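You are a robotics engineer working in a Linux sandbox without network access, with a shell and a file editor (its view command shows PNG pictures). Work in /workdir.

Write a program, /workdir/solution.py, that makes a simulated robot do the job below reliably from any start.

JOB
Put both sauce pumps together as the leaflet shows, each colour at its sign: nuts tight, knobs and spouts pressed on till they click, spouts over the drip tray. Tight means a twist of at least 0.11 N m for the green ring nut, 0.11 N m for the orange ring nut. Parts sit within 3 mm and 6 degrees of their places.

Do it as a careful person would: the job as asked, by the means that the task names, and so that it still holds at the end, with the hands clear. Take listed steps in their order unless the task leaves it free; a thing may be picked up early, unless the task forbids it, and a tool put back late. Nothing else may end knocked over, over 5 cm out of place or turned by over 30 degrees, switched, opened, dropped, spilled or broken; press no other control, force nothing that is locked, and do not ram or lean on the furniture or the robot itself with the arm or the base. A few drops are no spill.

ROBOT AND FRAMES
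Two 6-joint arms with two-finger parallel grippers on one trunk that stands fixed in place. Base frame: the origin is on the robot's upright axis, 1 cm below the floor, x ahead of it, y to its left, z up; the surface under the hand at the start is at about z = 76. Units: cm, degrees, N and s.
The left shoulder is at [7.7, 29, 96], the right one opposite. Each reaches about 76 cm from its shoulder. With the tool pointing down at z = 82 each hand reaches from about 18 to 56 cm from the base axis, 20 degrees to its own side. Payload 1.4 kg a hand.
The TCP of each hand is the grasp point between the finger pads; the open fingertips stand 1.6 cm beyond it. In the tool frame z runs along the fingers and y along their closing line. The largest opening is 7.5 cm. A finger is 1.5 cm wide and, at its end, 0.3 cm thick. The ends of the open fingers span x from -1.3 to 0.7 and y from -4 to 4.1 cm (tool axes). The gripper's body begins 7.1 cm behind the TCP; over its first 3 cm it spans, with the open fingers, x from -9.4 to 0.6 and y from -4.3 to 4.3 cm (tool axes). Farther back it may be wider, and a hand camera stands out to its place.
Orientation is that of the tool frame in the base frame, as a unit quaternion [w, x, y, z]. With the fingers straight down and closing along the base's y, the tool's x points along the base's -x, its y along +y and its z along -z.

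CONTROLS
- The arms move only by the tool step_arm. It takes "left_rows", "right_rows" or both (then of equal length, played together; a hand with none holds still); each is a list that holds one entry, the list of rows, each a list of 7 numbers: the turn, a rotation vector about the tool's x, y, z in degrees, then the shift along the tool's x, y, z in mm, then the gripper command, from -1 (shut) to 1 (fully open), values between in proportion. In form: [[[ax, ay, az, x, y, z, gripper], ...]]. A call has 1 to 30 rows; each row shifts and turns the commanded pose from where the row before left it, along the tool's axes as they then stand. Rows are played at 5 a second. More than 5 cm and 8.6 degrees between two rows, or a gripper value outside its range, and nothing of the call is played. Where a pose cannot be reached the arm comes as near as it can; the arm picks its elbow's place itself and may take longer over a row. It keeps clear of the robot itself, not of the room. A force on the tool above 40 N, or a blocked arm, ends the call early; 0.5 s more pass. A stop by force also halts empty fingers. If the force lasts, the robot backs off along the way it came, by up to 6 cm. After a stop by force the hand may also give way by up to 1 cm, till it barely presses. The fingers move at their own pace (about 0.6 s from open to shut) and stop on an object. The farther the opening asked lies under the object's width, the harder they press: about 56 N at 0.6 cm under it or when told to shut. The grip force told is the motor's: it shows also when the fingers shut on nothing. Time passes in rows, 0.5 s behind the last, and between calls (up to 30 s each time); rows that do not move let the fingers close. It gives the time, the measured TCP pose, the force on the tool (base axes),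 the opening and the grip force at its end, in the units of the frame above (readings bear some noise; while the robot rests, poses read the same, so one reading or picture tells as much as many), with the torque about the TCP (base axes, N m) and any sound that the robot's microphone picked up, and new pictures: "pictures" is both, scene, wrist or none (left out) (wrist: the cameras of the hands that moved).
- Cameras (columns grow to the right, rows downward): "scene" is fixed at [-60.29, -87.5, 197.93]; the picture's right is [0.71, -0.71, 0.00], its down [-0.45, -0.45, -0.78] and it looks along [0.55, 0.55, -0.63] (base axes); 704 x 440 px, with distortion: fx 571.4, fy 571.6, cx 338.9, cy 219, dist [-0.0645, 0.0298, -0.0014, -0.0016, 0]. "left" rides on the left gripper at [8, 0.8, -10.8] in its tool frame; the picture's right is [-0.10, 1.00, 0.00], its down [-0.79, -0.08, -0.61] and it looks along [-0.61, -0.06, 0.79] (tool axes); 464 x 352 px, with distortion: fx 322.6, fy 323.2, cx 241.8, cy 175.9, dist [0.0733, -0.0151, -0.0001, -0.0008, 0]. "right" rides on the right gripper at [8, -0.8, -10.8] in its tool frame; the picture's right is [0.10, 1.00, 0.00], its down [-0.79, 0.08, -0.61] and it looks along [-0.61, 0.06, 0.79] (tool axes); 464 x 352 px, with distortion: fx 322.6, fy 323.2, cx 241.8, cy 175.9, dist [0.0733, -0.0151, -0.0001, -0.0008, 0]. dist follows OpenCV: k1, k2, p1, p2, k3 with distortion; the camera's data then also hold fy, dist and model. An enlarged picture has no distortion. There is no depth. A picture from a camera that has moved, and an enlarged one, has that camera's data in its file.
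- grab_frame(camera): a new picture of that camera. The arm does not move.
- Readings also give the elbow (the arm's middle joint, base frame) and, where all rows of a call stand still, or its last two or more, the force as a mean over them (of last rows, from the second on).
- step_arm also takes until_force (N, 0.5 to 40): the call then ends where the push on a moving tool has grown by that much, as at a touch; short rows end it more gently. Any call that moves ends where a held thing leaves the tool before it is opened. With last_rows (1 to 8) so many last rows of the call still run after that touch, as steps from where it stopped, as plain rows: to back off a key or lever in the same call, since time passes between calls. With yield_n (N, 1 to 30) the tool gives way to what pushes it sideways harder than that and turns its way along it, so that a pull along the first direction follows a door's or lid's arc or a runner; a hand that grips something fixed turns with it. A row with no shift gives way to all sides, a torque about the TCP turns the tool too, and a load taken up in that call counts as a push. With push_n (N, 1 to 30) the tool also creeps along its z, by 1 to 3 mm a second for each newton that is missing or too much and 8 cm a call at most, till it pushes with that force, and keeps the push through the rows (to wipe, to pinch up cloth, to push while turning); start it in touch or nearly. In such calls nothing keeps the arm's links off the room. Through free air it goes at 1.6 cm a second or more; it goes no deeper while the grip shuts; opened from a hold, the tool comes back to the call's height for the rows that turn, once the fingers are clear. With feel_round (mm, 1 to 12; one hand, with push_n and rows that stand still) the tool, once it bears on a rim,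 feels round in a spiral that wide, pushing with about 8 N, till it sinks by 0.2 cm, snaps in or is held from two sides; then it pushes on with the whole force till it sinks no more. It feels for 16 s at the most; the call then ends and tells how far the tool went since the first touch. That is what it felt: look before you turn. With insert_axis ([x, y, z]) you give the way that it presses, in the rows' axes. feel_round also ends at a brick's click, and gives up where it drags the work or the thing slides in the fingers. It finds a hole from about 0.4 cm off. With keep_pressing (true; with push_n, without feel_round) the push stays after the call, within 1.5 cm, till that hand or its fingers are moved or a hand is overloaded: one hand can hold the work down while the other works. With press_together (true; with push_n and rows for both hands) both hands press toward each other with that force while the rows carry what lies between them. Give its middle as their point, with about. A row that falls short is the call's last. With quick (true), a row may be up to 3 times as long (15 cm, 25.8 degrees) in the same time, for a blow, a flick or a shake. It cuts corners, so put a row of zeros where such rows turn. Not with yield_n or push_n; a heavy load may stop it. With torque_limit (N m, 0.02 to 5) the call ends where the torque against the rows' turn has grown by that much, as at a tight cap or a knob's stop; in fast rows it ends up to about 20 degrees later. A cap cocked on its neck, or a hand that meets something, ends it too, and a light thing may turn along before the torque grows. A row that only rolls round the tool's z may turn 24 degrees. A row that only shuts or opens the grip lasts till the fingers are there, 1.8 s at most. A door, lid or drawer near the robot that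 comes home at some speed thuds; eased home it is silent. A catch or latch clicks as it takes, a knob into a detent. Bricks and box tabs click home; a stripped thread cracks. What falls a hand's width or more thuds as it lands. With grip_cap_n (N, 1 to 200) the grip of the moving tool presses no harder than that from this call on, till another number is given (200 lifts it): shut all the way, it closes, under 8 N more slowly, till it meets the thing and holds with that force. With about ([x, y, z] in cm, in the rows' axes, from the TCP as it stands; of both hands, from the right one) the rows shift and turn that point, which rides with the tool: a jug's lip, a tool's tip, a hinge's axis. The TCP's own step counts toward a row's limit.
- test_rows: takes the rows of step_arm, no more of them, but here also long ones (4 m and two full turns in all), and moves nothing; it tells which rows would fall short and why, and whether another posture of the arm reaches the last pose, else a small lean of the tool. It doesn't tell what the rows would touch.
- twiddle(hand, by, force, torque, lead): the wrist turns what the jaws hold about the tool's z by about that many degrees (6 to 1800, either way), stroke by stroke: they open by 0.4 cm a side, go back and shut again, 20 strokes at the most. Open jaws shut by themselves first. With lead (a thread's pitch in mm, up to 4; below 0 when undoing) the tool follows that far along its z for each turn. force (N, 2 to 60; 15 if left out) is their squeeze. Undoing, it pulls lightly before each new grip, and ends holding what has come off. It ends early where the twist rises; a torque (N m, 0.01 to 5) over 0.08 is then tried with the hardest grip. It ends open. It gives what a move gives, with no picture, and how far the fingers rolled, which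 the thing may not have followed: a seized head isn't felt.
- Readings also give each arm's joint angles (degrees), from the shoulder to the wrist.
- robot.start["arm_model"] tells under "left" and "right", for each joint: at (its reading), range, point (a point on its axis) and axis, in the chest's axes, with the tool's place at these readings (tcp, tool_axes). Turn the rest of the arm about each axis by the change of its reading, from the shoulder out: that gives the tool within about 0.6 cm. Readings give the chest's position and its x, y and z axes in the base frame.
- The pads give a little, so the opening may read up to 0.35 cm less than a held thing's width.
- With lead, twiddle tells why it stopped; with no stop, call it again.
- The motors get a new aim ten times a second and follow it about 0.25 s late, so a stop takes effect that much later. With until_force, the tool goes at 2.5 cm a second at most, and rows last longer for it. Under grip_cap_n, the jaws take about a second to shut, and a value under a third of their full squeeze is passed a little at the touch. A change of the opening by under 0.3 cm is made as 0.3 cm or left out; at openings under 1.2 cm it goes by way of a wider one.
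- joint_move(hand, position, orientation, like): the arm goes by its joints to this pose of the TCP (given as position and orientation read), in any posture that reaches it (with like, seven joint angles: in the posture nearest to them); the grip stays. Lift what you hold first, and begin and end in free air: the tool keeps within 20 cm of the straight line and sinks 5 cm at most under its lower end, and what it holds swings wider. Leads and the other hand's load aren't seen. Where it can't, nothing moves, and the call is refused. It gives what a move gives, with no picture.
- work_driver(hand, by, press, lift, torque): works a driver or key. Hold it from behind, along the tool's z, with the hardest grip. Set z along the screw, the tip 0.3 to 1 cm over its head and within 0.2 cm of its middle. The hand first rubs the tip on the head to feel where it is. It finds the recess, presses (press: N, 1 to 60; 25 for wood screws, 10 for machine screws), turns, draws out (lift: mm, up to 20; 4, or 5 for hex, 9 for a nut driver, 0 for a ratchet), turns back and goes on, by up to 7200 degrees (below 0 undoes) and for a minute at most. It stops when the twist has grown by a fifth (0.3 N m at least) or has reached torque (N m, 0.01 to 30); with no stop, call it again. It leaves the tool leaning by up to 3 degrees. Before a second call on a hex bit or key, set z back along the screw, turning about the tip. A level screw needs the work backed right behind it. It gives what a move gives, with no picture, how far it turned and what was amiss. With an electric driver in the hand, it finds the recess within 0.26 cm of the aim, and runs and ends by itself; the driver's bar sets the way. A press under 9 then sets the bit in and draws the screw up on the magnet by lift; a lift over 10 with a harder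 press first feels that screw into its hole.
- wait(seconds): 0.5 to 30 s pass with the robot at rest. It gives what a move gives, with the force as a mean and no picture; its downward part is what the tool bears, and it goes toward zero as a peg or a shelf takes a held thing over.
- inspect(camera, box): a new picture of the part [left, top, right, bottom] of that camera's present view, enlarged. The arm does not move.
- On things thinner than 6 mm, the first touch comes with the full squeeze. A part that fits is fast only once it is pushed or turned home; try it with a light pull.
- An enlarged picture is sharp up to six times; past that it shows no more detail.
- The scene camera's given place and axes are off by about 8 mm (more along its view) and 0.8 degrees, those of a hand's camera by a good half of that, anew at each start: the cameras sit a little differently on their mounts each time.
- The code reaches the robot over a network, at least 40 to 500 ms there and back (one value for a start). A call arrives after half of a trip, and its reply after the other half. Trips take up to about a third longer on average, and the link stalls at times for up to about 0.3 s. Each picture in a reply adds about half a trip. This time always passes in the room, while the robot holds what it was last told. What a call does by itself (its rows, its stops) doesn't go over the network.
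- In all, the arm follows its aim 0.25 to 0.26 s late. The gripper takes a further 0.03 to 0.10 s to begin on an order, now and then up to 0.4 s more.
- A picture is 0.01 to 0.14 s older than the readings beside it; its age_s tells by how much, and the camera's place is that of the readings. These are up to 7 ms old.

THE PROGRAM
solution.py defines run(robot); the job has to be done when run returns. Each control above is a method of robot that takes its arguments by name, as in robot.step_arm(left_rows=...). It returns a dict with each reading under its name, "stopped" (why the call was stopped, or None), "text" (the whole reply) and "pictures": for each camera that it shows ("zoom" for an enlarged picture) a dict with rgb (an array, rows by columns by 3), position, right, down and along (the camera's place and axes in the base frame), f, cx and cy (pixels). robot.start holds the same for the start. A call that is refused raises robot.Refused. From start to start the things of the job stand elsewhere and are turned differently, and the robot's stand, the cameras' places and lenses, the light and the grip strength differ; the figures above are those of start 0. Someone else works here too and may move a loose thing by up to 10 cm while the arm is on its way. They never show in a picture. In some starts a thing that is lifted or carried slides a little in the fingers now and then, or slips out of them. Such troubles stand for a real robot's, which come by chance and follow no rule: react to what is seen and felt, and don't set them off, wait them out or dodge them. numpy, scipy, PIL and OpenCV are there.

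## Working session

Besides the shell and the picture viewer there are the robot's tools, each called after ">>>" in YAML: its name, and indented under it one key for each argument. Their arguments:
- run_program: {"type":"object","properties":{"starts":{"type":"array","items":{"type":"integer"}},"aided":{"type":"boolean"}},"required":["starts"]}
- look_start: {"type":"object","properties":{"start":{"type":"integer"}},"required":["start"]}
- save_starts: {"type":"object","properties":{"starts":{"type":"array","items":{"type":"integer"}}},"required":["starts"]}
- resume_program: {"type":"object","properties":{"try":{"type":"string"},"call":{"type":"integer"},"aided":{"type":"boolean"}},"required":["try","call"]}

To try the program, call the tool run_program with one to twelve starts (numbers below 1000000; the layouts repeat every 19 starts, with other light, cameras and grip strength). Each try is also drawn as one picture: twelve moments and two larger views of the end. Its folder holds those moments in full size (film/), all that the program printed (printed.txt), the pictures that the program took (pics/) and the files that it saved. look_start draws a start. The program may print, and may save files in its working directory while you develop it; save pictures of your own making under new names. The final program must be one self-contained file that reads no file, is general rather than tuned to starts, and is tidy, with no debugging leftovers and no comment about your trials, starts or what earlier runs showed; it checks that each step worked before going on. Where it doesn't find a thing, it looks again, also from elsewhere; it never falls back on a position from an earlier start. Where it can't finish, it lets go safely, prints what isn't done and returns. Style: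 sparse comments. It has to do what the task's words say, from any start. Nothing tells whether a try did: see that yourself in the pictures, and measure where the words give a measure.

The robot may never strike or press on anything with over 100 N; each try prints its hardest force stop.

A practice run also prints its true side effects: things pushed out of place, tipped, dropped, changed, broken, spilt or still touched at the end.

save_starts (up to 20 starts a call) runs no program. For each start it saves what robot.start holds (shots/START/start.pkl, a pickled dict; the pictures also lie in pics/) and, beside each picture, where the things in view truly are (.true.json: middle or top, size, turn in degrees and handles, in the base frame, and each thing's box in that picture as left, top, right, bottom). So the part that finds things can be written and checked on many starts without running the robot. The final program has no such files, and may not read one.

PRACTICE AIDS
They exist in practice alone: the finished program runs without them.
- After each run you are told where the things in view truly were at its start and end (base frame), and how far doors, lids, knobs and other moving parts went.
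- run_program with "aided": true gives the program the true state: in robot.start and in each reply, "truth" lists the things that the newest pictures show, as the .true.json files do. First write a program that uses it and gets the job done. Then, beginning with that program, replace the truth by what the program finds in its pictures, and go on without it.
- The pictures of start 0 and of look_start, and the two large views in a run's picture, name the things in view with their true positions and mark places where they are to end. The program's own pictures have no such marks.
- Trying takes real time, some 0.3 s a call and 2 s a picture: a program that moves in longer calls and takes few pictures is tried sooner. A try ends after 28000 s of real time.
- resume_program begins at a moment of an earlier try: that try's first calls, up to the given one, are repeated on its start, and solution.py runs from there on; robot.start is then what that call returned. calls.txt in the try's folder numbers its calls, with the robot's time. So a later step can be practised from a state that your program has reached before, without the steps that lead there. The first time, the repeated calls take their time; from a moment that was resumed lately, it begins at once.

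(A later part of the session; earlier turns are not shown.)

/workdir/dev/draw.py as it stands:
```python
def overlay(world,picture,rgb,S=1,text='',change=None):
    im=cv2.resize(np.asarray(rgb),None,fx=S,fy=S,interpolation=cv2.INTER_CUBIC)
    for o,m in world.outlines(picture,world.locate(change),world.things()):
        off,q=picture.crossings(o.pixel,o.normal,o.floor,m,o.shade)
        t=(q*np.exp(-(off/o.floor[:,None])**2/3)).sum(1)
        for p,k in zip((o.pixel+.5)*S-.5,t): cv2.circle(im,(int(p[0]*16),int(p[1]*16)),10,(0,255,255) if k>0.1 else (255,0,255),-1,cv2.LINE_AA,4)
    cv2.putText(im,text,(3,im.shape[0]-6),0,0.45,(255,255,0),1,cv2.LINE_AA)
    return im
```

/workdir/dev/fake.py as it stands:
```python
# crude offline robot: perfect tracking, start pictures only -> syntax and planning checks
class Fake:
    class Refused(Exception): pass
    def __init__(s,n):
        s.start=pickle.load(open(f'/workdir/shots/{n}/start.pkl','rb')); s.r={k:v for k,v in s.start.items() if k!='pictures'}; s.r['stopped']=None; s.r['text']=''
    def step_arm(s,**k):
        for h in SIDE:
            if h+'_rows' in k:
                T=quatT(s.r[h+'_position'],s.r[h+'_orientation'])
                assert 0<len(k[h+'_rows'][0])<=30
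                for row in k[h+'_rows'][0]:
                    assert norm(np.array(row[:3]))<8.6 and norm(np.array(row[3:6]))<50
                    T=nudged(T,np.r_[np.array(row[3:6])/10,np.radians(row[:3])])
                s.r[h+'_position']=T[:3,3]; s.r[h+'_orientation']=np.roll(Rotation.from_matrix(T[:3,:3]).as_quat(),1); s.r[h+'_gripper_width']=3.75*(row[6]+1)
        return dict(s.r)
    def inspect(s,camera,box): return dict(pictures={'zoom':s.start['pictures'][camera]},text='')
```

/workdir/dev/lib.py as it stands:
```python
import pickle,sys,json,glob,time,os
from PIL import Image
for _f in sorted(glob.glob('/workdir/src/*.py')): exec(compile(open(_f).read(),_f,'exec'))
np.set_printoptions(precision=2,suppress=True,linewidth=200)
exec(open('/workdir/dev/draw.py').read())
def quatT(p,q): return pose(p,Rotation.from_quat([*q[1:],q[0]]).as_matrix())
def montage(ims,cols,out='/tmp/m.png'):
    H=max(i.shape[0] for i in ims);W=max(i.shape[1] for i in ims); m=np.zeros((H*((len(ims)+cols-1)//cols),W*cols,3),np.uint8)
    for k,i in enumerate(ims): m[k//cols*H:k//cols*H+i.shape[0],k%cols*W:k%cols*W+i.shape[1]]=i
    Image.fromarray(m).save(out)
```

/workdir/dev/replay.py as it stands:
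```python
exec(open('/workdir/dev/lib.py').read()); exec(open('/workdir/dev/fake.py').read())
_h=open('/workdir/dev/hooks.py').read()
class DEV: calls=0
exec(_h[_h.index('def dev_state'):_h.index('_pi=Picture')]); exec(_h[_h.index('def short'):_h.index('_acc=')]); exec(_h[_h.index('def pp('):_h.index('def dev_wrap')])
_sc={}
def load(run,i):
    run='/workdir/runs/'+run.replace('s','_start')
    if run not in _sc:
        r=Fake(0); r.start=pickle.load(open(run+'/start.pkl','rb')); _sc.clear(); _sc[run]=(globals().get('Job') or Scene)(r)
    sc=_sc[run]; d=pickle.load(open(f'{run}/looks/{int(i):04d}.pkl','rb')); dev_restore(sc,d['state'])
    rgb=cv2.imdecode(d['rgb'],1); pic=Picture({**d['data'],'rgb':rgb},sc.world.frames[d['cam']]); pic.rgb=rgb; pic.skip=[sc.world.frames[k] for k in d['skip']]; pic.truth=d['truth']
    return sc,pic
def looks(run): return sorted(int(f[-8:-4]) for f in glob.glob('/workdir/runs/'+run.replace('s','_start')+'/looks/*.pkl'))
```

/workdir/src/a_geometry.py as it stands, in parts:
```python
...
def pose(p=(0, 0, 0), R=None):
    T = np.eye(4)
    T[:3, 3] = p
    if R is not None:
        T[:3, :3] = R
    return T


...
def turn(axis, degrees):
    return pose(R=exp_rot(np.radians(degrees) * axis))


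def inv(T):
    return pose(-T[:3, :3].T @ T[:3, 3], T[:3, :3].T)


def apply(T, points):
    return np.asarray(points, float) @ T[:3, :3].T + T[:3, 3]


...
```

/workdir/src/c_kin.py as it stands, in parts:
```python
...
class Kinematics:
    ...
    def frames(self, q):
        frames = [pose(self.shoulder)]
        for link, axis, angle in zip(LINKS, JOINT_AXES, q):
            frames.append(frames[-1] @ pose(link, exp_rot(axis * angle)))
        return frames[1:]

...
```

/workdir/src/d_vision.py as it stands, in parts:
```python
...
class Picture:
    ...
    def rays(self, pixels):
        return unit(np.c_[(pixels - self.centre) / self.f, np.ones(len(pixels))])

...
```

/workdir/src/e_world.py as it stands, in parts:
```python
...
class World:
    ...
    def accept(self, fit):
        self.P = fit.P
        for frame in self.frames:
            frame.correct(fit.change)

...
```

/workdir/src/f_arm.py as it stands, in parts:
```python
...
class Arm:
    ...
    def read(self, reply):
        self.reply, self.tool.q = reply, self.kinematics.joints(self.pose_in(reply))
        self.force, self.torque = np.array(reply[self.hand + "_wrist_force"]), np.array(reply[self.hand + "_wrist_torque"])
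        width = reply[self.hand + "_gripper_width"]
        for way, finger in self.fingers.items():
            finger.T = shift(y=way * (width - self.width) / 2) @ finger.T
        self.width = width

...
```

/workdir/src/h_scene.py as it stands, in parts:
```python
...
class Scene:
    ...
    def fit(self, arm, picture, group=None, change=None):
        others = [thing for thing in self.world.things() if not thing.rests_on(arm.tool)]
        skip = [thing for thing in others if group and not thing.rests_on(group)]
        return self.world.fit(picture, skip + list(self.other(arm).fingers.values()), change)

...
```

View /tmp/m.png

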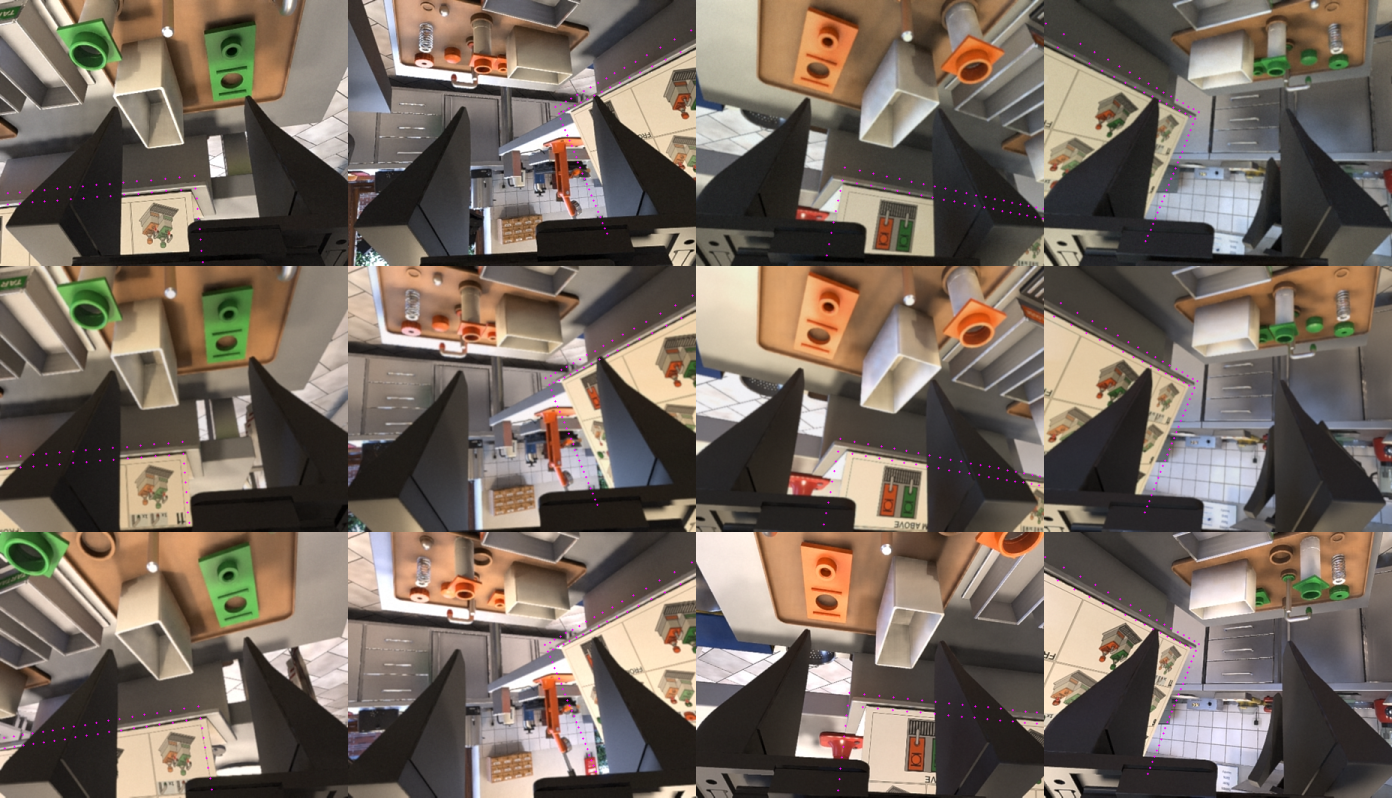

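```bash
cd /workdir && cat > /tmp/t.py <<'EOF'
exec(open('/workdir/dev/replay.py').read())
def tri(run,obs):
    sc,pic=load(run,36); S=sc.station.pose(); A=0;b=0
    for i,(u,v) in obs.items():
        sc,pic=load(run,i); sc.world.accept(sc.world.fit(pic,pic.skip))
        ref=sc.station if i in(18,34) else sc.pumps[i>20].tray; C=inv(ref.pose())@pic.camera.pose(); k=sc.world.frames.index(ref)
        r=C[:3,:3]@pic.rays(np.array([[u%348,v%266]])/.75)[0]
        sc,_=load(run,36); M=inv(S)@sc.world.frames[k].pose(); r=M[:3,:3]@r; c=apply(M,C[:3,3])
        Q=np.eye(3)-np.outer(r,r); A=A+Q; b=b+Q@c
    return np.linalg.solve(A,b)
print(load('007s0',12)[1].size)
print(tri('007s0',{12:(193,191),34:(1196,116)}),tri('007s0',{18:(572,122),28:(842,185)}))
print(tri('007s1',{12:(187,453),34:(1191,382)}),tri('007s1',{18:(563,377),28:(847,453)}))
print(tri('007s2',{12:(212,726),34:(1194,649)}),tri('007s2',{18:(566,652),28:(867,708)}))
print('shelf',tri('007s1',{18:(556,369),28:(837,446)}),tri('007s2',{18:(559,645),28:(857,702)}))
for n in range(8):
    T=json.load(open(f'/workdir/shots/{n}/pics/000_scene.true.json'))['things']+json.load(open(f'/workdir/shots/{n}/pics/000_left.true.json'))['things']+json.load(open(f'/workdir/shots/{n}/pics/000_right.true.json'))['things']
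    st=[t for t in T if 'station' in t['name']][0]; S=pose(st['centre'])@turn(Z,st['yaw']+90)
    print(n,st['centre'],st['yaw']+90,{(t['name'].split()[-1],*apply(inv(S),t['centre'])[:2].round(1).tolist()) for t in T if t['name'].split()[-1] in('piston','jar','ball','barrel')})
EOF
python3 /tmp/t.py
```

```text
[464 354]
[17.27 21.84 15.21] [ 19.77 -20.86  16.25]
[17.95 21.19 14.65] [ 18.85 -20.69  14.48]
[17.91 21.75 15.74] [ 19.15 -20.79  15.38]
shelf [ 18.46 -22.14  12.99] [ 18.72 -22.21  14.04]
0 [35.5, 2.5, 78.3] -4.0 {('barrel', -1.9, 15.7), ('ball', -7.3, -14.5), ('jar', 11.3, -17.2), ('piston', -0.5, -22.4), ('ball', -8.5, 12.4), ('piston', -2.1, 22.5), ('barrel', -0.8, -15.6), ('jar', 10.1, 18.1)}
1 [45.5, 3.3, 77.1] -4.0 {('barrel', -2.4, -15.7), ('ball', -7.9, -14.6), ('jar', 8.5, 17.8), ('piston', -2.3, -22.5), ('ball', -13.1, -1.2), ('barrel', -3.5, 15.5), ('piston', -3.7, 22.3), ('jar', 9.5, -17.6)}
2 [47.4, 1.0, 77.1] 7.0 {('ball', -12.5, 5.5), ('piston', -2.5, 22.6), ('ball', -9.9, -14.8), ('piston', -0.8, -22.2), ('barrel', -7.4, 14.7), ('barrel', -4.3, -13.1), ('jar', 11.2, -17.4), ('jar', 9.5, 17.8)}
3 [38.2, 17.4, 77.4] 2.0 {('jar', 4.7, 17.9), ('piston', -7.5, 22.1), ('barrel', -16.2, 1.1), ('ball', -12.7, -18.0), ('piston', -5.0, -22.8), ('barrel', -5.4, -16.1), ('jar', 6.7, -17.3)}
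4 [51.0, 15.2, 76.9] 4.0 {('barrel', -2.4, 15.7), ('jar', 9.4, -17.7), ('barrel', -2.7, -15.6), ('ball', -13.1, 3.0), ('piston', -2.3, 22.5), ('jar', 9.7, 17.7), ('piston', -2.7, -22.5), ('ball', -10.8, 13.5)}
5 [55.3, -2.0, 76.6] -5.0 {('ball', -11.6, -15.1), ('jar', 8.5, 17.7), ('jar', 9.4, -17.7), ('ball', 3.5, 12.7), ('barrel', -2.6, -15.7), ('piston', -2.7, -22.4), ('barrel', -9.5, 14.5), ('piston', -3.4, 22.8)}
6 [47.3, -6.0, 77.6] -7.0 {('jar', 9.4, 17.7), ('barrel', -2.4, -15.7), ('barrel', -2.5, 15.6), ('ball', -8.3, -16.9), ('piston', -2.4, -22.6), ('piston', -2.6, 22.5), ('jar', 9.6, -17.7), ('ball', -12.6, 1.4)}
7 [50.7, -3.2, 76.4] -4.0 {('ball', -12.9, -3.4), ('jar', 12.3, 17.7), ('ball', -10.8, -15.6), ('barrel', -5.6, -15.1), ('piston', -2.4, -23.5), ('jar', 11.1, -16.9), ('barrel', 0.2, 16.4), ('piston', 0.6, 23.1)}
```

```bash
cd /workdir && ls -la . src dev runs && cat build.py && cat src/a_geometry.py src/b_shapes.py
```

```text
.:
total 104
drwxr-xr-x  8 agent agent  4096 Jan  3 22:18 .
drwxr-xr-x 22 root  root   4096 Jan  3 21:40 ..
-rw-r--r--  1 agent agent   354 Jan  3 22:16 build.py
drwxr-xr-x  2 agent agent  4096 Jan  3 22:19 dev
-rw-r--r--  1 agent agent   700 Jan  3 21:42 mont.py
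drwxr-xr-x  2 agent agent  4096 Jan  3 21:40 pics
drwxr-xr-x 12 agent agent  4096 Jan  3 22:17 runs
-rw-r--r--  1 agent agent   926 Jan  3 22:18 see.py
drwxr-xr-x 10 agent agent  4096 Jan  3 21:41 shots
-rw-r--r--  1 agent agent 54607 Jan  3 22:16 solution.py
drwxr-xr-x  2 agent agent  4096 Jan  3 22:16 src
drwxr-xr-x  3 agent agent  4096 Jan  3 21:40 start0

dev:
total 112
drwxr-xr-x 2 agent agent  4096 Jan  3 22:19 .
drwxr-xr-x 8 agent agent  4096 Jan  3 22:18 ..
-rw-r--r-- 1 agent agent  6613 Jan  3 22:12 a_geometry_old.py
-rw-r--r-- 1 agent agent  1607 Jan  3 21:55 armfit.py
-rw-r--r-- 1 agent agent  9152 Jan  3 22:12 ba.py
-rw-r--r-- 1 agent agent 15082 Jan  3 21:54 ba1.pkl
-rw-r--r-- 1 agent agent 16200 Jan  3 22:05 ba2.pkl
-rw-r--r-- 1 agent agent  2602 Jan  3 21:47 base0.py
-rw-r--r-- 1 agent agent   573 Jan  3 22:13 draw.py
-rw-r--r-- 1 agent agent  1014 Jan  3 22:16 fake.py
-rw-r--r-- 1 agent agent  3433 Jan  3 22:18 hooks.py
-rw-r--r-- 1 agent agent  1356 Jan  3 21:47 kin0.py
-rw-r--r-- 1 agent agent   625 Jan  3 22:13 lib.py
-rw-r--r-- 1 agent agent   960 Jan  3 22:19 replay.py
-rw-r--r-- 1 agent agent  5935 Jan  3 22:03 shapes_fit.py
-rw-r--r-- 1 agent agent  2869 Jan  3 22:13 t1.py
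-rw-r--r-- 1 agent agent  3648 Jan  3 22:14 t2.py
-rw-r--r-- 1 agent agent   898 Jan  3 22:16 x_survey.py

runs:
total 48
drwxr-xr-x 12 agent agent 4096 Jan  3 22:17 .
drwxr-xr-x  8 agent agent 4096 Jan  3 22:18 ..
drwxr-xr-x  4 agent agent 4096 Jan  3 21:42 002_start1
drwxr-xr-x  4 agent agent 4096 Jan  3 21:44 003_start1
drwxr-xr-x  4 agent agent 4096 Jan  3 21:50 004_start1
drwxr-xr-x  4 agent agent 4096 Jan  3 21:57 005_start1
drwxr-xr-x  4 agent agent 4096 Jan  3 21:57 005_start2
drwxr-xr-x  4 agent agent 4096 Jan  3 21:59 006_start1
drwxr-xr-x  5 agent agent 4096 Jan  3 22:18 007_start0
drwxr-xr-x  5 agent agent 4096 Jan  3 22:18 007_start1
drwxr-xr-x  5 agent agent 4096 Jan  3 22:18 007_start2
drwxr-xr-x  5 agent agent 4096 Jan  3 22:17 007_start3

src:
total 76
drwxr-xr-x 2 agent agent  4096 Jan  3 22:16 .
drwxr-xr-x 8 agent agent  4096 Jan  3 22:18 ..
-rw-r--r-- 1 agent agent  8351 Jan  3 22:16 a_geometry.py
-rw-r--r-- 1 agent agent  5799 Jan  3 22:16 b_shapes.py
-rw-r--r-- 1 agent agent  2587 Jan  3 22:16 c_kin.py
-rw-r--r-- 1 agent agent  3506 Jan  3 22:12 d_vision.py
-rw-r--r-- 1 agent agent 12729 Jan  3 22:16 e_world.py
-rw-r--r-- 1 agent agent  9481 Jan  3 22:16 f_arm.py
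-rw-r--r-- 1 agent agent  3117 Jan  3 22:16 g_parts.py
-rw-r--r-- 1 agent agent  4160 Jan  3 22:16 h_scene.py
import glob,sys
s=''.join(open(f).read() for f in sorted(glob.glob('/workdir/src/*.py')))
if len(sys.argv)>1:
    s+=open('/workdir/dev/hooks.py').read()+open('/workdir/dev/draw.py').read()+'\n'+'\n'.join(sys.argv[2:])+'\n'+open(sys.argv[1]).read()
open('/workdir/solution.py','w').write(s); compile(s,'solution.py','exec'); print(s.count('\n'),'lines')
"""Puts both sauce pumps together, guided by the two hand cameras."""
import collections
import dataclasses
import functools
import itertools

import cv2
import numpy as np
from scipy.spatial import ConvexHull
from scipy.spatial.transform import Rotation

X, Y, Z = np.eye(3)
SIDE = {"left": 1, "right": -1}
ANY, GREY, BROWN, GREEN, ORANGE = range(5)
CHROMA = np.array([[np.nan, np.nan], [0.08, -0.13], [0.33, -0.38], [-0.55, -0.7], [0.72, -0.7]])


# ---------------------------------------------------------------- poses (4 x 4, cm)

def norm(v):
    return np.linalg.norm(v, axis=-1)


def unit(v):
    v = np.asarray(v, float)
    return v / np.maximum(norm(v), 1e-9)[..., None]


def pose(p=(0, 0, 0), R=None):
    T = np.eye(4)
    T[:3, 3] = p
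    if R is not None:
        T[:3, :3] = R
    return T


def shift(x=0.0, y=0.0, z=0.0):
    return pose((x, y, z))


def exp_rot(w):
    return cv2.Rodrigues(np.array(w, float))[0]


def log_rot(R):
    return Rotation.from_matrix(R).as_rotvec()


def turn(axis, degrees):
    return pose(R=exp_rot(np.radians(degrees) * axis))


def inv(T):
    return pose(-T[:3, :3].T @ T[:3, 3], T[:3, :3].T)


def apply(T, points):
    return np.asarray(points, float) @ T[:3, :3].T + T[:3, 3]


def nudged(T, d):
    """T shifted by d[:3] and turned by d[3:] (radians), in its own axes."""
    return T @ pose(d[:3], exp_rot(d[3:]))


def between(A, B):
    D = inv(A) @ B
    return np.r_[D[:3, 3], log_rot(D[:3, :3])]


def adjoint(T):
    R = T[:3, :3]
    return np.block([[R, np.cross(T[:3, 3], R.T).T], [np.zeros((3, 3)), R]])


def play(xy=0.0, z=0.0, tilt=0.0, yaw=0.0):
    """Standard deviations of a pose."""
    return np.r_[xy, xy, z, np.radians([tilt, tilt, yaw])]


def yaw_of(T):
    return np.degrees(np.arctan2(T[1, 0], T[0, 0]))


def tilt_of(T):
    return np.degrees(np.arccos(np.clip(T[2, 2], -1, 1)))


def wrap(angle, period=360.0):
    return (angle + period / 2) % period - period / 2


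def ring(r, z, n, x=0.0, y=0.0):
    a = 2 * np.pi * (np.arange(n) + 0.5) / n
    return np.c_[x + r * np.cos(a), y + r * np.sin(a), np.full(n, z)]


def corners(x0, x1, y0, y1, z):
    return np.array([[x0, y0, z], [x1, y0, z], [x1, y1, z], [x0, y1, z]], float)


# ---------------------------------------------------------------- shapes

class Solid:
    """A convex body, kept as the planes of its faces."""

    def __init__(self, points, material=ANY):
        self.points, self.material = np.array(points, float), material
        hull = ConvexHull(self.points)
        low, high = self.points.min(0), self.points.max(0)
        bounds = np.r_[np.c_[np.eye(3), -high], np.c_[-np.eye(3), low]]
        self.planes = np.unique(np.r_[hull.equations, bounds].round(5), axis=0)
        self.faces = self.points[hull.simplices]
        self.centre, self.radius = (low + high) / 2, norm(high - low) / 2

    def distance(self, points):
        return (points @ self.planes[:, :3].T + self.planes[:, 3]).max(-1)

    def depth(self, eye, rays, grow):
        """How far each ray goes before it meets the body."""
        depth = np.full(len(rays), np.inf)
        way = self.centre - eye
        near = way @ way - (rays @ way) ** 2 < (self.radius + grow) ** 2
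        if near.any():
            rate = rays[near] @ self.planes[:, :3].T + 1e-12
            t = (grow[near, None] - self.planes[:, :3] @ eye - self.planes[:, 3]) / rate
            enter, leave = np.where(rate < 0, t, 0).max(1), np.where(rate > 0, t, np.inf).min(1)
            depth[near] = np.where((enter > 3) & (enter < leave), enter, np.inf)
        return depth

    def surface(self, step):
        for a, b, c in self.faces:
            n = int(max(norm(b - a), norm(c - a)) / step) + 1
            i, j = np.nonzero(np.add.outer(range(n + 1), range(n + 1)) <= n)
            yield a + np.outer(i / n, b - a) + np.outer(j / n, c - a)


class Shape:
    """Edges to match in pictures, and solids for hiding and clearance.

    What is added takes on the present material, slack (how ill defined an edge
    is, in cm) and shade (1 where it is brighter inside the edge, -1 darker)."""

    def __init__(self, material=ANY, spacing=0.15):
        self.material, self.spacing, self.slack, self.shade = material, spacing, 0.02, 0
        self.samples, self.solids, self.curves = np.zeros((0, 12)), [], 0
        self.fringe = 0.0

    def cloud(self):
        points = np.vstack([patch for solid in self.solids for patch in solid.surface(0.7)])
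        return points[np.unique(points // 0.5, axis=0, return_index=True)[1]]

    def add(self, points, along, radius=0.0, slope=0.0, side=0.0):
        rows = np.zeros((len(points), 12))
        rows[:, :3], rows[:, 3:6], rows[:, 6], rows[:, 7] = points, unit(along), radius, slope
        rows[:, 8:] = side, self.curves, self.slack, self.shade
        self.samples = np.r_[self.samples, rows]
        self.curves += 1

    def spread(self, a, b, trim):
        a, b = np.array(a, float), np.array(b, float)
        end = unit(b - a) * trim
        return np.linspace(a + end, b - end, max(2, int(norm(b - a) / self.spacing)))

    def line(self, a, b, trim=0.15):
        self.add(self.spread(a, b, trim), np.subtract(b, a))

    def frame(self, x0, x1, y0, y1, z, trim=0.15):
        c = corners(x0, x1, y0, y1, z)
        for i in range(4):
            self.line(c[i - 1], c[i], trim)

    def posts(self, x0, x1, y0, y1, z0, z1, trim=0.12):
        for a, b in zip(corners(x0, x1, y0, y1, z0), corners(x0, x1, y0, y1, z1)):
            self.line(a, b, trim)

    def circle(self, r, z, x=0.0, y=0.0):
        n = max(24, int(2 * np.pi * r / 0.15))
        self.add(ring(r, z, n, x, y), np.cross(Z, ring(1, 0, n)))

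    def hole(self, r, z, x=0.0):
        self.shade = -1
        self.circle(r, z, x)
        self.shade = 0

    def limbs(self, centres, along, radius, slope=0.0):
        for side in (1, -1):
            self.add(centres, along, radius, slope, side)

    def body(self, *points):
        self.solids.append(Solid(np.vstack(points), self.material))

    def box(self, x0, x1, y0, y1, z0, z1):
        self.body(corners(x0, x1, y0, y1, z0), corners(x0, x1, y0, y1, z1))

    def walls(self, x0, x1, y0, y1, z0, z1, thick, short=0.0):
        self.box(x0, x0 + thick, y0 + short, y1 - short, z0, z1)
        self.box(x1 - thick, x1, y0 + short, y1 - short, z0, z1)
        self.box(x0 + short, x1 - short, y0, y0 + thick, z0, z1)
        self.box(x0 + short, x1 - short, y1 - thick, y1, z0, z1)

    def cone(self, r0, z0, r1, z1, x=0.0, y=0.0, outline=True):
        self.body(ring(r0, z0, 16, x, y), ring(r1, z1, 16, x, y))
        if outline:
            centres = self.spread((x, y, z0), (x, y, z1), 0.1)
            self.limbs(centres, Z, np.interp(centres[:, 2], [z0, z1], [r0, r1]), (r0 - r1) / (z1 - z0))

    def cylinder(self, r, z0, z1, x=0.0, y=0.0, outline=True):
        self.cone(r, z0, r, z1, x, y, outline)

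    def edges(self, eye):
        """Points, tangents and a mask of the edges that exist as seen from eye."""
        s = self.samples
        points, along, radius, slope, side = s[:, :3], s[:, 3:6], s[:, 6:7], s[:, 7:8], s[:, 8:9]
        height = ((eye - points) * along).sum(1, keepdims=True)
        out = eye - points - height * along
        cos = (radius - slope * height) / np.maximum(norm(out), 1e-6)[:, None]
        real = np.abs(cos[:, 0]) < 0.98
        cos = np.clip(cos, -1, 1)
        normal = cos * unit(out) + side * np.sqrt(1 - cos ** 2) * np.cross(along, unit(out))
        return points + radius * normal, unit(along - slope * normal), real


class Sphere(Shape):
    def __init__(self, radius):
        super().__init__()
        self.radius = radius
        self.circle(radius, 0)
        for self.material, levels in ((ANY, (-80, -40, 0, 40)), (GREY, (40, 60, 80))):
            self.body(*[ring(radius * np.cos(a), radius * (1 + np.sin(a)), 8) for a in np.radians(levels)])

    def edges(self, eye):
        view = eye - self.radius * Z
        sin = self.radius / norm(view)
        u = unit(np.cross(view, [0.3, 0.9, -0.3]))
        axes = np.array([u, np.cross(unit(view), u), unit(view)])
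        points = self.radius * (Z + sin * unit(view)) + np.sqrt(1 - sin ** 2) * self.samples[:, :3] @ axes
        return points, self.samples[:, 3:6] @ axes, np.ones(len(points), bool)


POCKET_X, POCKET_Y, HOLE_X, SOCKET_X = 3.4, 4.8, 2.2, -4.0


def station_shape():
    s = Shape(spacing=0.3)
    s.box(-10.1, 10.1, -9.2, 9.2, 0, 0.85)
    s.box(-9.4, -3.8, -8.6, 8.6, 0.85, 1.47)
    s.shade, bars = 1, 1.06 * np.arange(-7, 8)
    for way, end in ((1, -4.25), (-1, -8.85)):
        s.add([[end, y, 1.47] for y in bars], way * Y)
        s.add([[x, y - 0.165 * way, 1.47] for y in bars for x in (-8.3, -6.5, -4.8)], way * X)
    s.shade, s.slack = 0, 0.05
    for y, colour in ((POCKET_Y, GREEN), (-POCKET_Y, ORANGE)):
        pocket = POCKET_X - 6.5, POCKET_X + 6.5, y - 3.3, y + 3.3
        s.material = ANY
        s.walls(*pocket, 0.85, 4.5, 0.3)
        s.frame(*pocket, 4.5, 0.3)
        s.posts(*pocket, 0.85, 4.5, 0.4)
        s.material = colour
        s.box(-3.14, -3.1, y - 3, y + 3, 2.26, 4.26)
        s.line((-3.14, y - 3, 2.26), (-3.14, y + 3, 2.26))
    return s


def stand_shape():
    s = Shape()
    s.body(corners(16.4, 20, -24, 24, 13.3), corners(16.4, 20, -24, 24, 15.5), corners(26, 27, -24, 24, 42))
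    s.box(29, 30, -24, 24, 0, 13.3)
    return s


def tray_shape(side):
    s = Shape(BROWN, 0.6)
    for x, y, r, z in ((0, -6.8, 2.0, 1.2), (0, 0, 1.6, 1.0), (2.5, 10.4, 1.01, 2.4), (-9, -7.3, 1.02, 0.3)):
        s.cylinder(r, 0, z, x, side * y, z > 0.5)
        s.circle(r, z, x, side * y)
    outline = -14.0, 20.75, *sorted([-11.25 * side, 13.67 * side])
    s.slack = 0.1
    s.box(*outline, -0.5, 0)
    s.walls(*outline, 0, 0.85, 0.4)
    s.frame(*outline, 0.85, 2)
    s.frame(*outline, -0.4, 2)
    return s


def jar_shape(colour):
    s = Shape(GREY, 0.25)
    s.walls(-6, 6, -2.8, 2.8, 0, 8.5, 0.3, 0.2)
    s.box(-5.7, 5.7, -2.5, 2.5, 0, 0.3)
    for foot in corners(-5.72, 5.72, -2.52, 2.52, 0):
        s.limbs(s.spread(foot, foot + 8.5 * Z, 0.4), Z, 0.28)
    s.shade = 1
    s.frame(-6, 6, -2.8, 2.8, 8.5, 0.4)
    s.shade = -1
    s.frame(-5.7, 5.7, -2.5, 2.5, 8.5, 0.3)
    s.shade, s.slack = 0, 0.06
    s.frame(-6, 6, -2.8, 2.8, 0.12, 0.5)
    return s


def lid_shape(colour):
    s = Shape(colour)
    plate = -6.1, 6.1, -2.9, 2.9
    s.box(*plate, 0.72, 1.5)
    s.box(-5.5, 5.5, -2.3, 2.3, 0, 0.72)
    s.frame(*plate, 0.72)
    s.frame(*plate, 1.5)
    s.posts(*plate, 0.72, 1.5)
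    s.hole(1.56, 1.5, HOLE_X)
    for x in (HOLE_X - 2.4, HOLE_X + 2.1):
        s.box(x, x + 0.3, -2, 2, 1.5, 1.9)
    s.cylinder(1.18, 1.5, 2.8, SOCKET_X)
    s.circle(1.18, 1.5, SOCKET_X)
    s.circle(1.18, 2.8, SOCKET_X)
    return s


def barrel_shape(colour):
    s = Shape()
    s.cylinder(1.5, 0.3, 7.9)
    s.material = colour
    s.box(-2, 2, -2, 2, 7.9, 8.32)
    s.frame(-2, 2, -2, 2, 7.9)
    s.frame(-2, 2, -2, 2, 8.32)
    s.cylinder(1.49, 8.32, 9.68)
    s.circle(1.49, 8.32)
    s.circle(1.49, 9.68)
    s.hole(1.18, 9.68)
    return s


def ball_shape(colour):
    return Sphere(0.8)


def spring_shape(colour):
    s = Shape()
    s.slack = 0.04
    s.cylinder(1.07, 0, 4.0)
    s.slack = 0.12
    for z in np.linspace(0.05, 3.95, 5):
        s.circle(1.07, z)
    return s


def piston_shape(colour):
    s = Shape(colour)
    s.cylinder(1.12, 0.2, 1.1)
    s.circle(1.12, 1.1)
    s.material = ANY
    s.cylinder(0.5, 1.3, 8.35)
    s.cone(0.5, 8.35, 0.35, 8.5, outline=False)
    s.circle(0.5, 8.35)
    s.circle(0.35, 8.5)
    return s


def nut_shape(colour):
    s = Shape(colour)
    s.hole(0.54, 1.7)
    s.slack = 0.04
    s.cylinder(1.95, 0, 1.7)
    s.circle(1.95, 0.08)
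    s.circle(1.95, 1.66)
    return s


def collar_shape(colour):
    s = Shape(GREY)
    s.cylinder(1.1, 0, 1.6)
    s.circle(1.1, 0.08)
    s.shade = 1
    s.circle(1.1, 1.6)
    s.hole(0.62, 1.6)
    return s


def knob_shape(colour):
    s = Shape(colour)
    s.cylinder(1.69, 0.2, 1.93)
    s.circle(1.69, 0.24)
    s.circle(1.69, 1.93)
    arc = np.linspace(0.05, 0.52, 12)
    radii, heights = 3.27 * np.sin(arc), 3.27 * np.cos(arc) - 0.87
    s.limbs(np.outer(heights, Z), Z, radii, 1 / np.tan(arc))
    s.body(ring(1.69, 1.93, 16), ring(1.1, 2.21, 16), ring(0.4, 2.37, 16))
    return s


def spout_shape(colour):
    s = Shape()
    s.cylinder(0.58, 0.3, 4.55)
    s.limbs(s.spread((-1.08, 0, 5.6), (-3.92, 0, 5.6), 0), X, 0.58)
    s.body(ring(0.58, -1.08, 12, 5.6)[:, ::-1], ring(0.58, -3.92, 12, 5.6)[:, ::-1])
    arc = np.linspace(0.1, np.pi / 2 - 0.1, 8)
    for x, way in ((-1.08, 1), (-3.92, -1)):
        out, along = np.c_[way * np.cos(arc), 0 * arc, np.sin(arc)], np.c_[-way * np.sin(arc), 0 * arc, np.cos(arc)]
        s.limbs([x, 0, 4.52] + 1.08 * out, along, 0.58)
        s.body(ring(0.55, x, 12, 5.6)[:, ::-1], ring(0.55, 4.55, 12, x + 1.08 * way))
    s.material = colour
    s.cylinder(0.69, 3.76, 4.62, -5)
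    s.cone(0.42, 3.17, 0.69, 3.76, -5)
    s.circle(0.69, 4.62, -5)
    s.circle(0.42, 3.17, -5)
    return s


def finger_shape(side):
    def section(x0, x1, thick, z):
        return corners(x0, x1, 0, side * thick, z)

    s = Shape()
    s.body(section(-0.75, 0.65, 0.3, 1.6), section(-4.1, 0.8, 0.8, -2.1))
    s.body(section(-4.1, 0.8, 0.8, -2.1), section(-7.2, 0.9, 1.8, -4.7))
    s.body(section(-7.2, 0.9, 1.8, -4.7), section(-9.3, 0.9, 2.1, -5.4), section(-9.3, 0.9, 2.4, -6.4))
    s.shade, s.fringe = -side, 0.3
    outline = np.array([[0.76, 0.64, -1.1], [0.65, 0.26, 1.6], [0.65, 0, 1.6], [-0.75, 0, 1.6], [-2.4, 0.05, -0.2]])
    for a, b in zip(outline * [1, side, 1], outline[1:] * [1, side, 1]):
        s.line(a, b, 0.1)
    return s


def hand_shape():
    s = Shape()
    s.fringe = 0.5
    s.box(-9.4, 0.8, -4.3, 4.3, -8.2, -6.2)
    s.cylinder(3.0, -15, -8.2, -4.4, outline=False)
    s.box(-2, 8, -1.8, 1.8, -13, -11.4)
    s.body(ring(1.6, -2, 8, 8.8, -11.6)[:, [0, 2, 1]], ring(1.6, 2, 8, 8.8, -11.6)[:, [0, 2, 1]])
    s.cylinder(7.0, -20, -14.5, -4.4, outline=False)
    return s
```

```bash
cd /workdir && cat src/c_kin.py src/d_vision.py
```

```text
# ---------------------------------------------------------------- arm kinematics

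UPPER_ARM, FOREARM, WRIST, SHOULDER_OUT = 26.4, (24.5, 6.0), 7.4, 2.0
FLANGE = pose((16.63, 0, -4.4), [[0, 0, 1], [0, 1, 0], [-1, 0, 0]])
JOINT_AXES = np.array([Z, Y, Y, Y, Z, X])
LINKS = np.array([[0, 0, 0], [SHOULDER_OUT, 0, 0], [0, 0, UPPER_ARM], [FOREARM[0], 0, FOREARM[1]], [WRIST, 0, 0], [0, 0, 0]])
JOINT_RANGE = np.radians([[-120, 120], [-80, 112], [-68, 80], [-88, 88], [-80, 80], [-118, 118]])
FINGERS_DOWN = turn(Y, 180)


def tool_pose(p, yaw, lean):
    """The tool at p, its fingers leaning forward from straight down."""
    return pose(p) @ turn(Z, yaw) @ turn(Y, -lean) @ FINGERS_DOWN


class Kinematics:
    def __init__(self, start, hand):
        points = np.array(start["arm_model"][hand]["point"])
        self.shoulder = np.r_[points[0, :2], points[1, 2]] + np.round(start["chest position"], 1)

    def frames(self, q):
        frames = [pose(self.shoulder)]
        for link, axis, angle in zip(LINKS, JOINT_AXES, q):
            frames.append(frames[-1] @ pose(link, exp_rot(axis * angle)))
        return frames[1:]

    def tool(self, q):
        return self.frames(q)[-1] @ FLANGE

    def jacobian(self, q, T):
        """How a frame T that rides on the hand moves, in its own axes, with each joint."""
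        frames = np.array(self.frames(q))
        axes = np.einsum("nij,nj->ni", frames[:, :3, :3], JOINT_AXES)
        return np.c_[np.cross(axes, T[:3, 3] - frames[:, :3, 3]) @ T[:3, :3], axes @ T[:3, :3]].T

    def joints(self, T):
        """Joint angles for a tool pose; out of reach, the arm comes out stretched."""
        W = T @ inv(FLANGE)
        x, y, z = W[:3, 3] - self.shoulder
        heading = np.arctan2(y, x)
        M = exp_rot(-heading * Z) @ W[:3, :3]
        pitch = np.arctan2(-M[2, 0], M[0, 0])
        r, z = np.hypot(x, y) - SHOULDER_OUT - WRIST * np.cos(pitch), z + WRIST * np.sin(pitch)
        fore = np.hypot(*FOREARM)
        bend = np.arccos(np.clip((r * r + z * z - UPPER_ARM ** 2 - fore ** 2) / (2 * UPPER_ARM * fore), -1, 1))
        shoulder = np.arctan2(r, z) - np.arctan2(fore * np.sin(bend), UPPER_ARM + fore * np.cos(bend))
        elbow = bend - np.arctan2(*FOREARM)
        return np.array([heading, shoulder, elbow, pitch - shoulder - elbow,
                         np.arcsin(np.clip(M[1, 0], -1, 1)), np.arctan2(-M[1, 2], M[1, 1])])

    def margin(self, q):
        """Degrees left to the nearest end of a joint's useful range."""
        return np.degrees(np.minimum(q - JOINT_RANGE[:, 0], JOINT_RANGE[:, 1] - q).min())


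# ---------------------------------------------------------------- pictures

def blur(image, sigma):
    return cv2.GaussianBlur(image.astype(np.float32), (0, 0), sigma)


def pixels_at(image, where):
    return cv2.remap(image, where.astype(np.float32), None, cv2.INTER_LINEAR)


class Picture:
    def __init__(self, data, camera):
        self.camera, self.f, self.centre = camera, data["f"], np.array([data["cx"], data["cy"]])
        rgb = blur(np.asarray(data["rgb"]), 0.8)
        self.size = np.array(rgb.shape[1::-1])
        self.chroma = np.log((rgb[..., ::2] + 8) / (rgb[..., 1:2] + 8))
        mixed = rgb @ np.float32([[0.33, 0.9, 0.3], [0.34, -0.9, 0.3], [0.33, 0, -0.6]])
        level = 32 * (blur(mixed[..., 0], 8)[..., None] + 30)
        self.gx, self.gy = cv2.Scharr(mixed, -1, 1, 0) / level, cv2.Scharr(mixed, -1, 0, 1) / level
        self.grain = max(0.005, 2 * np.percentile(norm(self.gx), 30))

    def project(self, points):
        return points[..., :2] / np.maximum(points[..., 2:], 0.1) * self.f + self.centre

    def rays(self, pixels):
        return unit(np.c_[(pixels - self.centre) / self.f, np.ones(len(pixels))])

    def holds(self, pixels):
        return ((pixels > 4) & (pixels < self.size - 5)).all(-1)

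    def crossings(self, pixel, normal, sigma, materials, shade):
        """The likeliest edges along each normal: their offsets and how well they suit."""
        reach = int(2.5 * sigma.max()) + 3
        steps = np.arange(-reach, reach + 1)
        line = pixel[:, None] + steps[:, None] * normal[:, None]
        tangent = normal[:, None, ::-1] * [-1, 1]
        gx, gy = (sum(pixels_at(g, line + k * tangent) for k in (-1.5, 0, 1.5)) / 3 for g in (self.gx, self.gy))
        nx, ny = np.float32(normal.T[:, :, None, None])
        across = gx * nx + gy * ny
        strength, askew = norm(across), norm(gy * nx - gx * ny)[:, 1:-1]
        before, here, after = strength[:, :-2], strength[:, 1:-1], strength[:, 2:]
        quality = ((here > before) & (here >= after) & (askew < 0.5 * here)) * np.sqrt(np.clip((here - self.grain) / 0.04, 0, 1))
        quality *= np.where(shade[:, None] * across[:, 1:-1, 0] < 0, 0.2, 1)

        seen = [pixels_at(self.chroma, line[:, 1:-1] + k * normal[:, None]) for k in (-2.5, 2.5)]
        due = CHROMA[materials][:, :, None]
        step = norm(seen[1] - seen[0] - 0.8 * (due[1] - due[0])) / (0.18 + 0.3 * norm(due[1] - due[0]))
        misfit = sum(np.nan_to_num(m) ** 2 for m in (step, norm(seen[0] - due[0]) / 0.45, norm(seen[1] - due[1]) / 0.45))
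        quality *= np.exp(-misfit / 2)

        offset = steps[1:-1] + np.clip(0.5 * (before - after) / (before - 2 * here + after - 1e-9), -0.5, 0.5)
        best = np.argsort(-quality * np.exp(-(offset / sigma[:, None]) ** 2 / 4), axis=1)[:, :5]
        return np.take_along_axis(offset, best, 1), np.take_along_axis(quality, best, 1)

    def evidence(self, tolerance):
        """Maps of how much each pixel speaks for each material, then for edges of eight directions."""
        maps = [blur(np.nan_to_num(np.exp(-(norm(self.chroma - c) / 0.3) ** 2)), tolerance) for c in CHROMA]
        for a in np.arange(8) * np.pi / 8:
            edge = norm(self.gx * np.cos(a) + self.gy * np.sin(a)) - 1.5 * norm(self.gy * np.cos(a) - self.gx * np.sin(a))
            edge = np.clip((edge - self.grain) / 0.03, 0, 1)
            maps.append(np.hypot(1, 0.8 * tolerance) * (blur(edge, tolerance) - 0.7 * blur(edge, 4 * tolerance + 3)))
        return np.array(maps)
```

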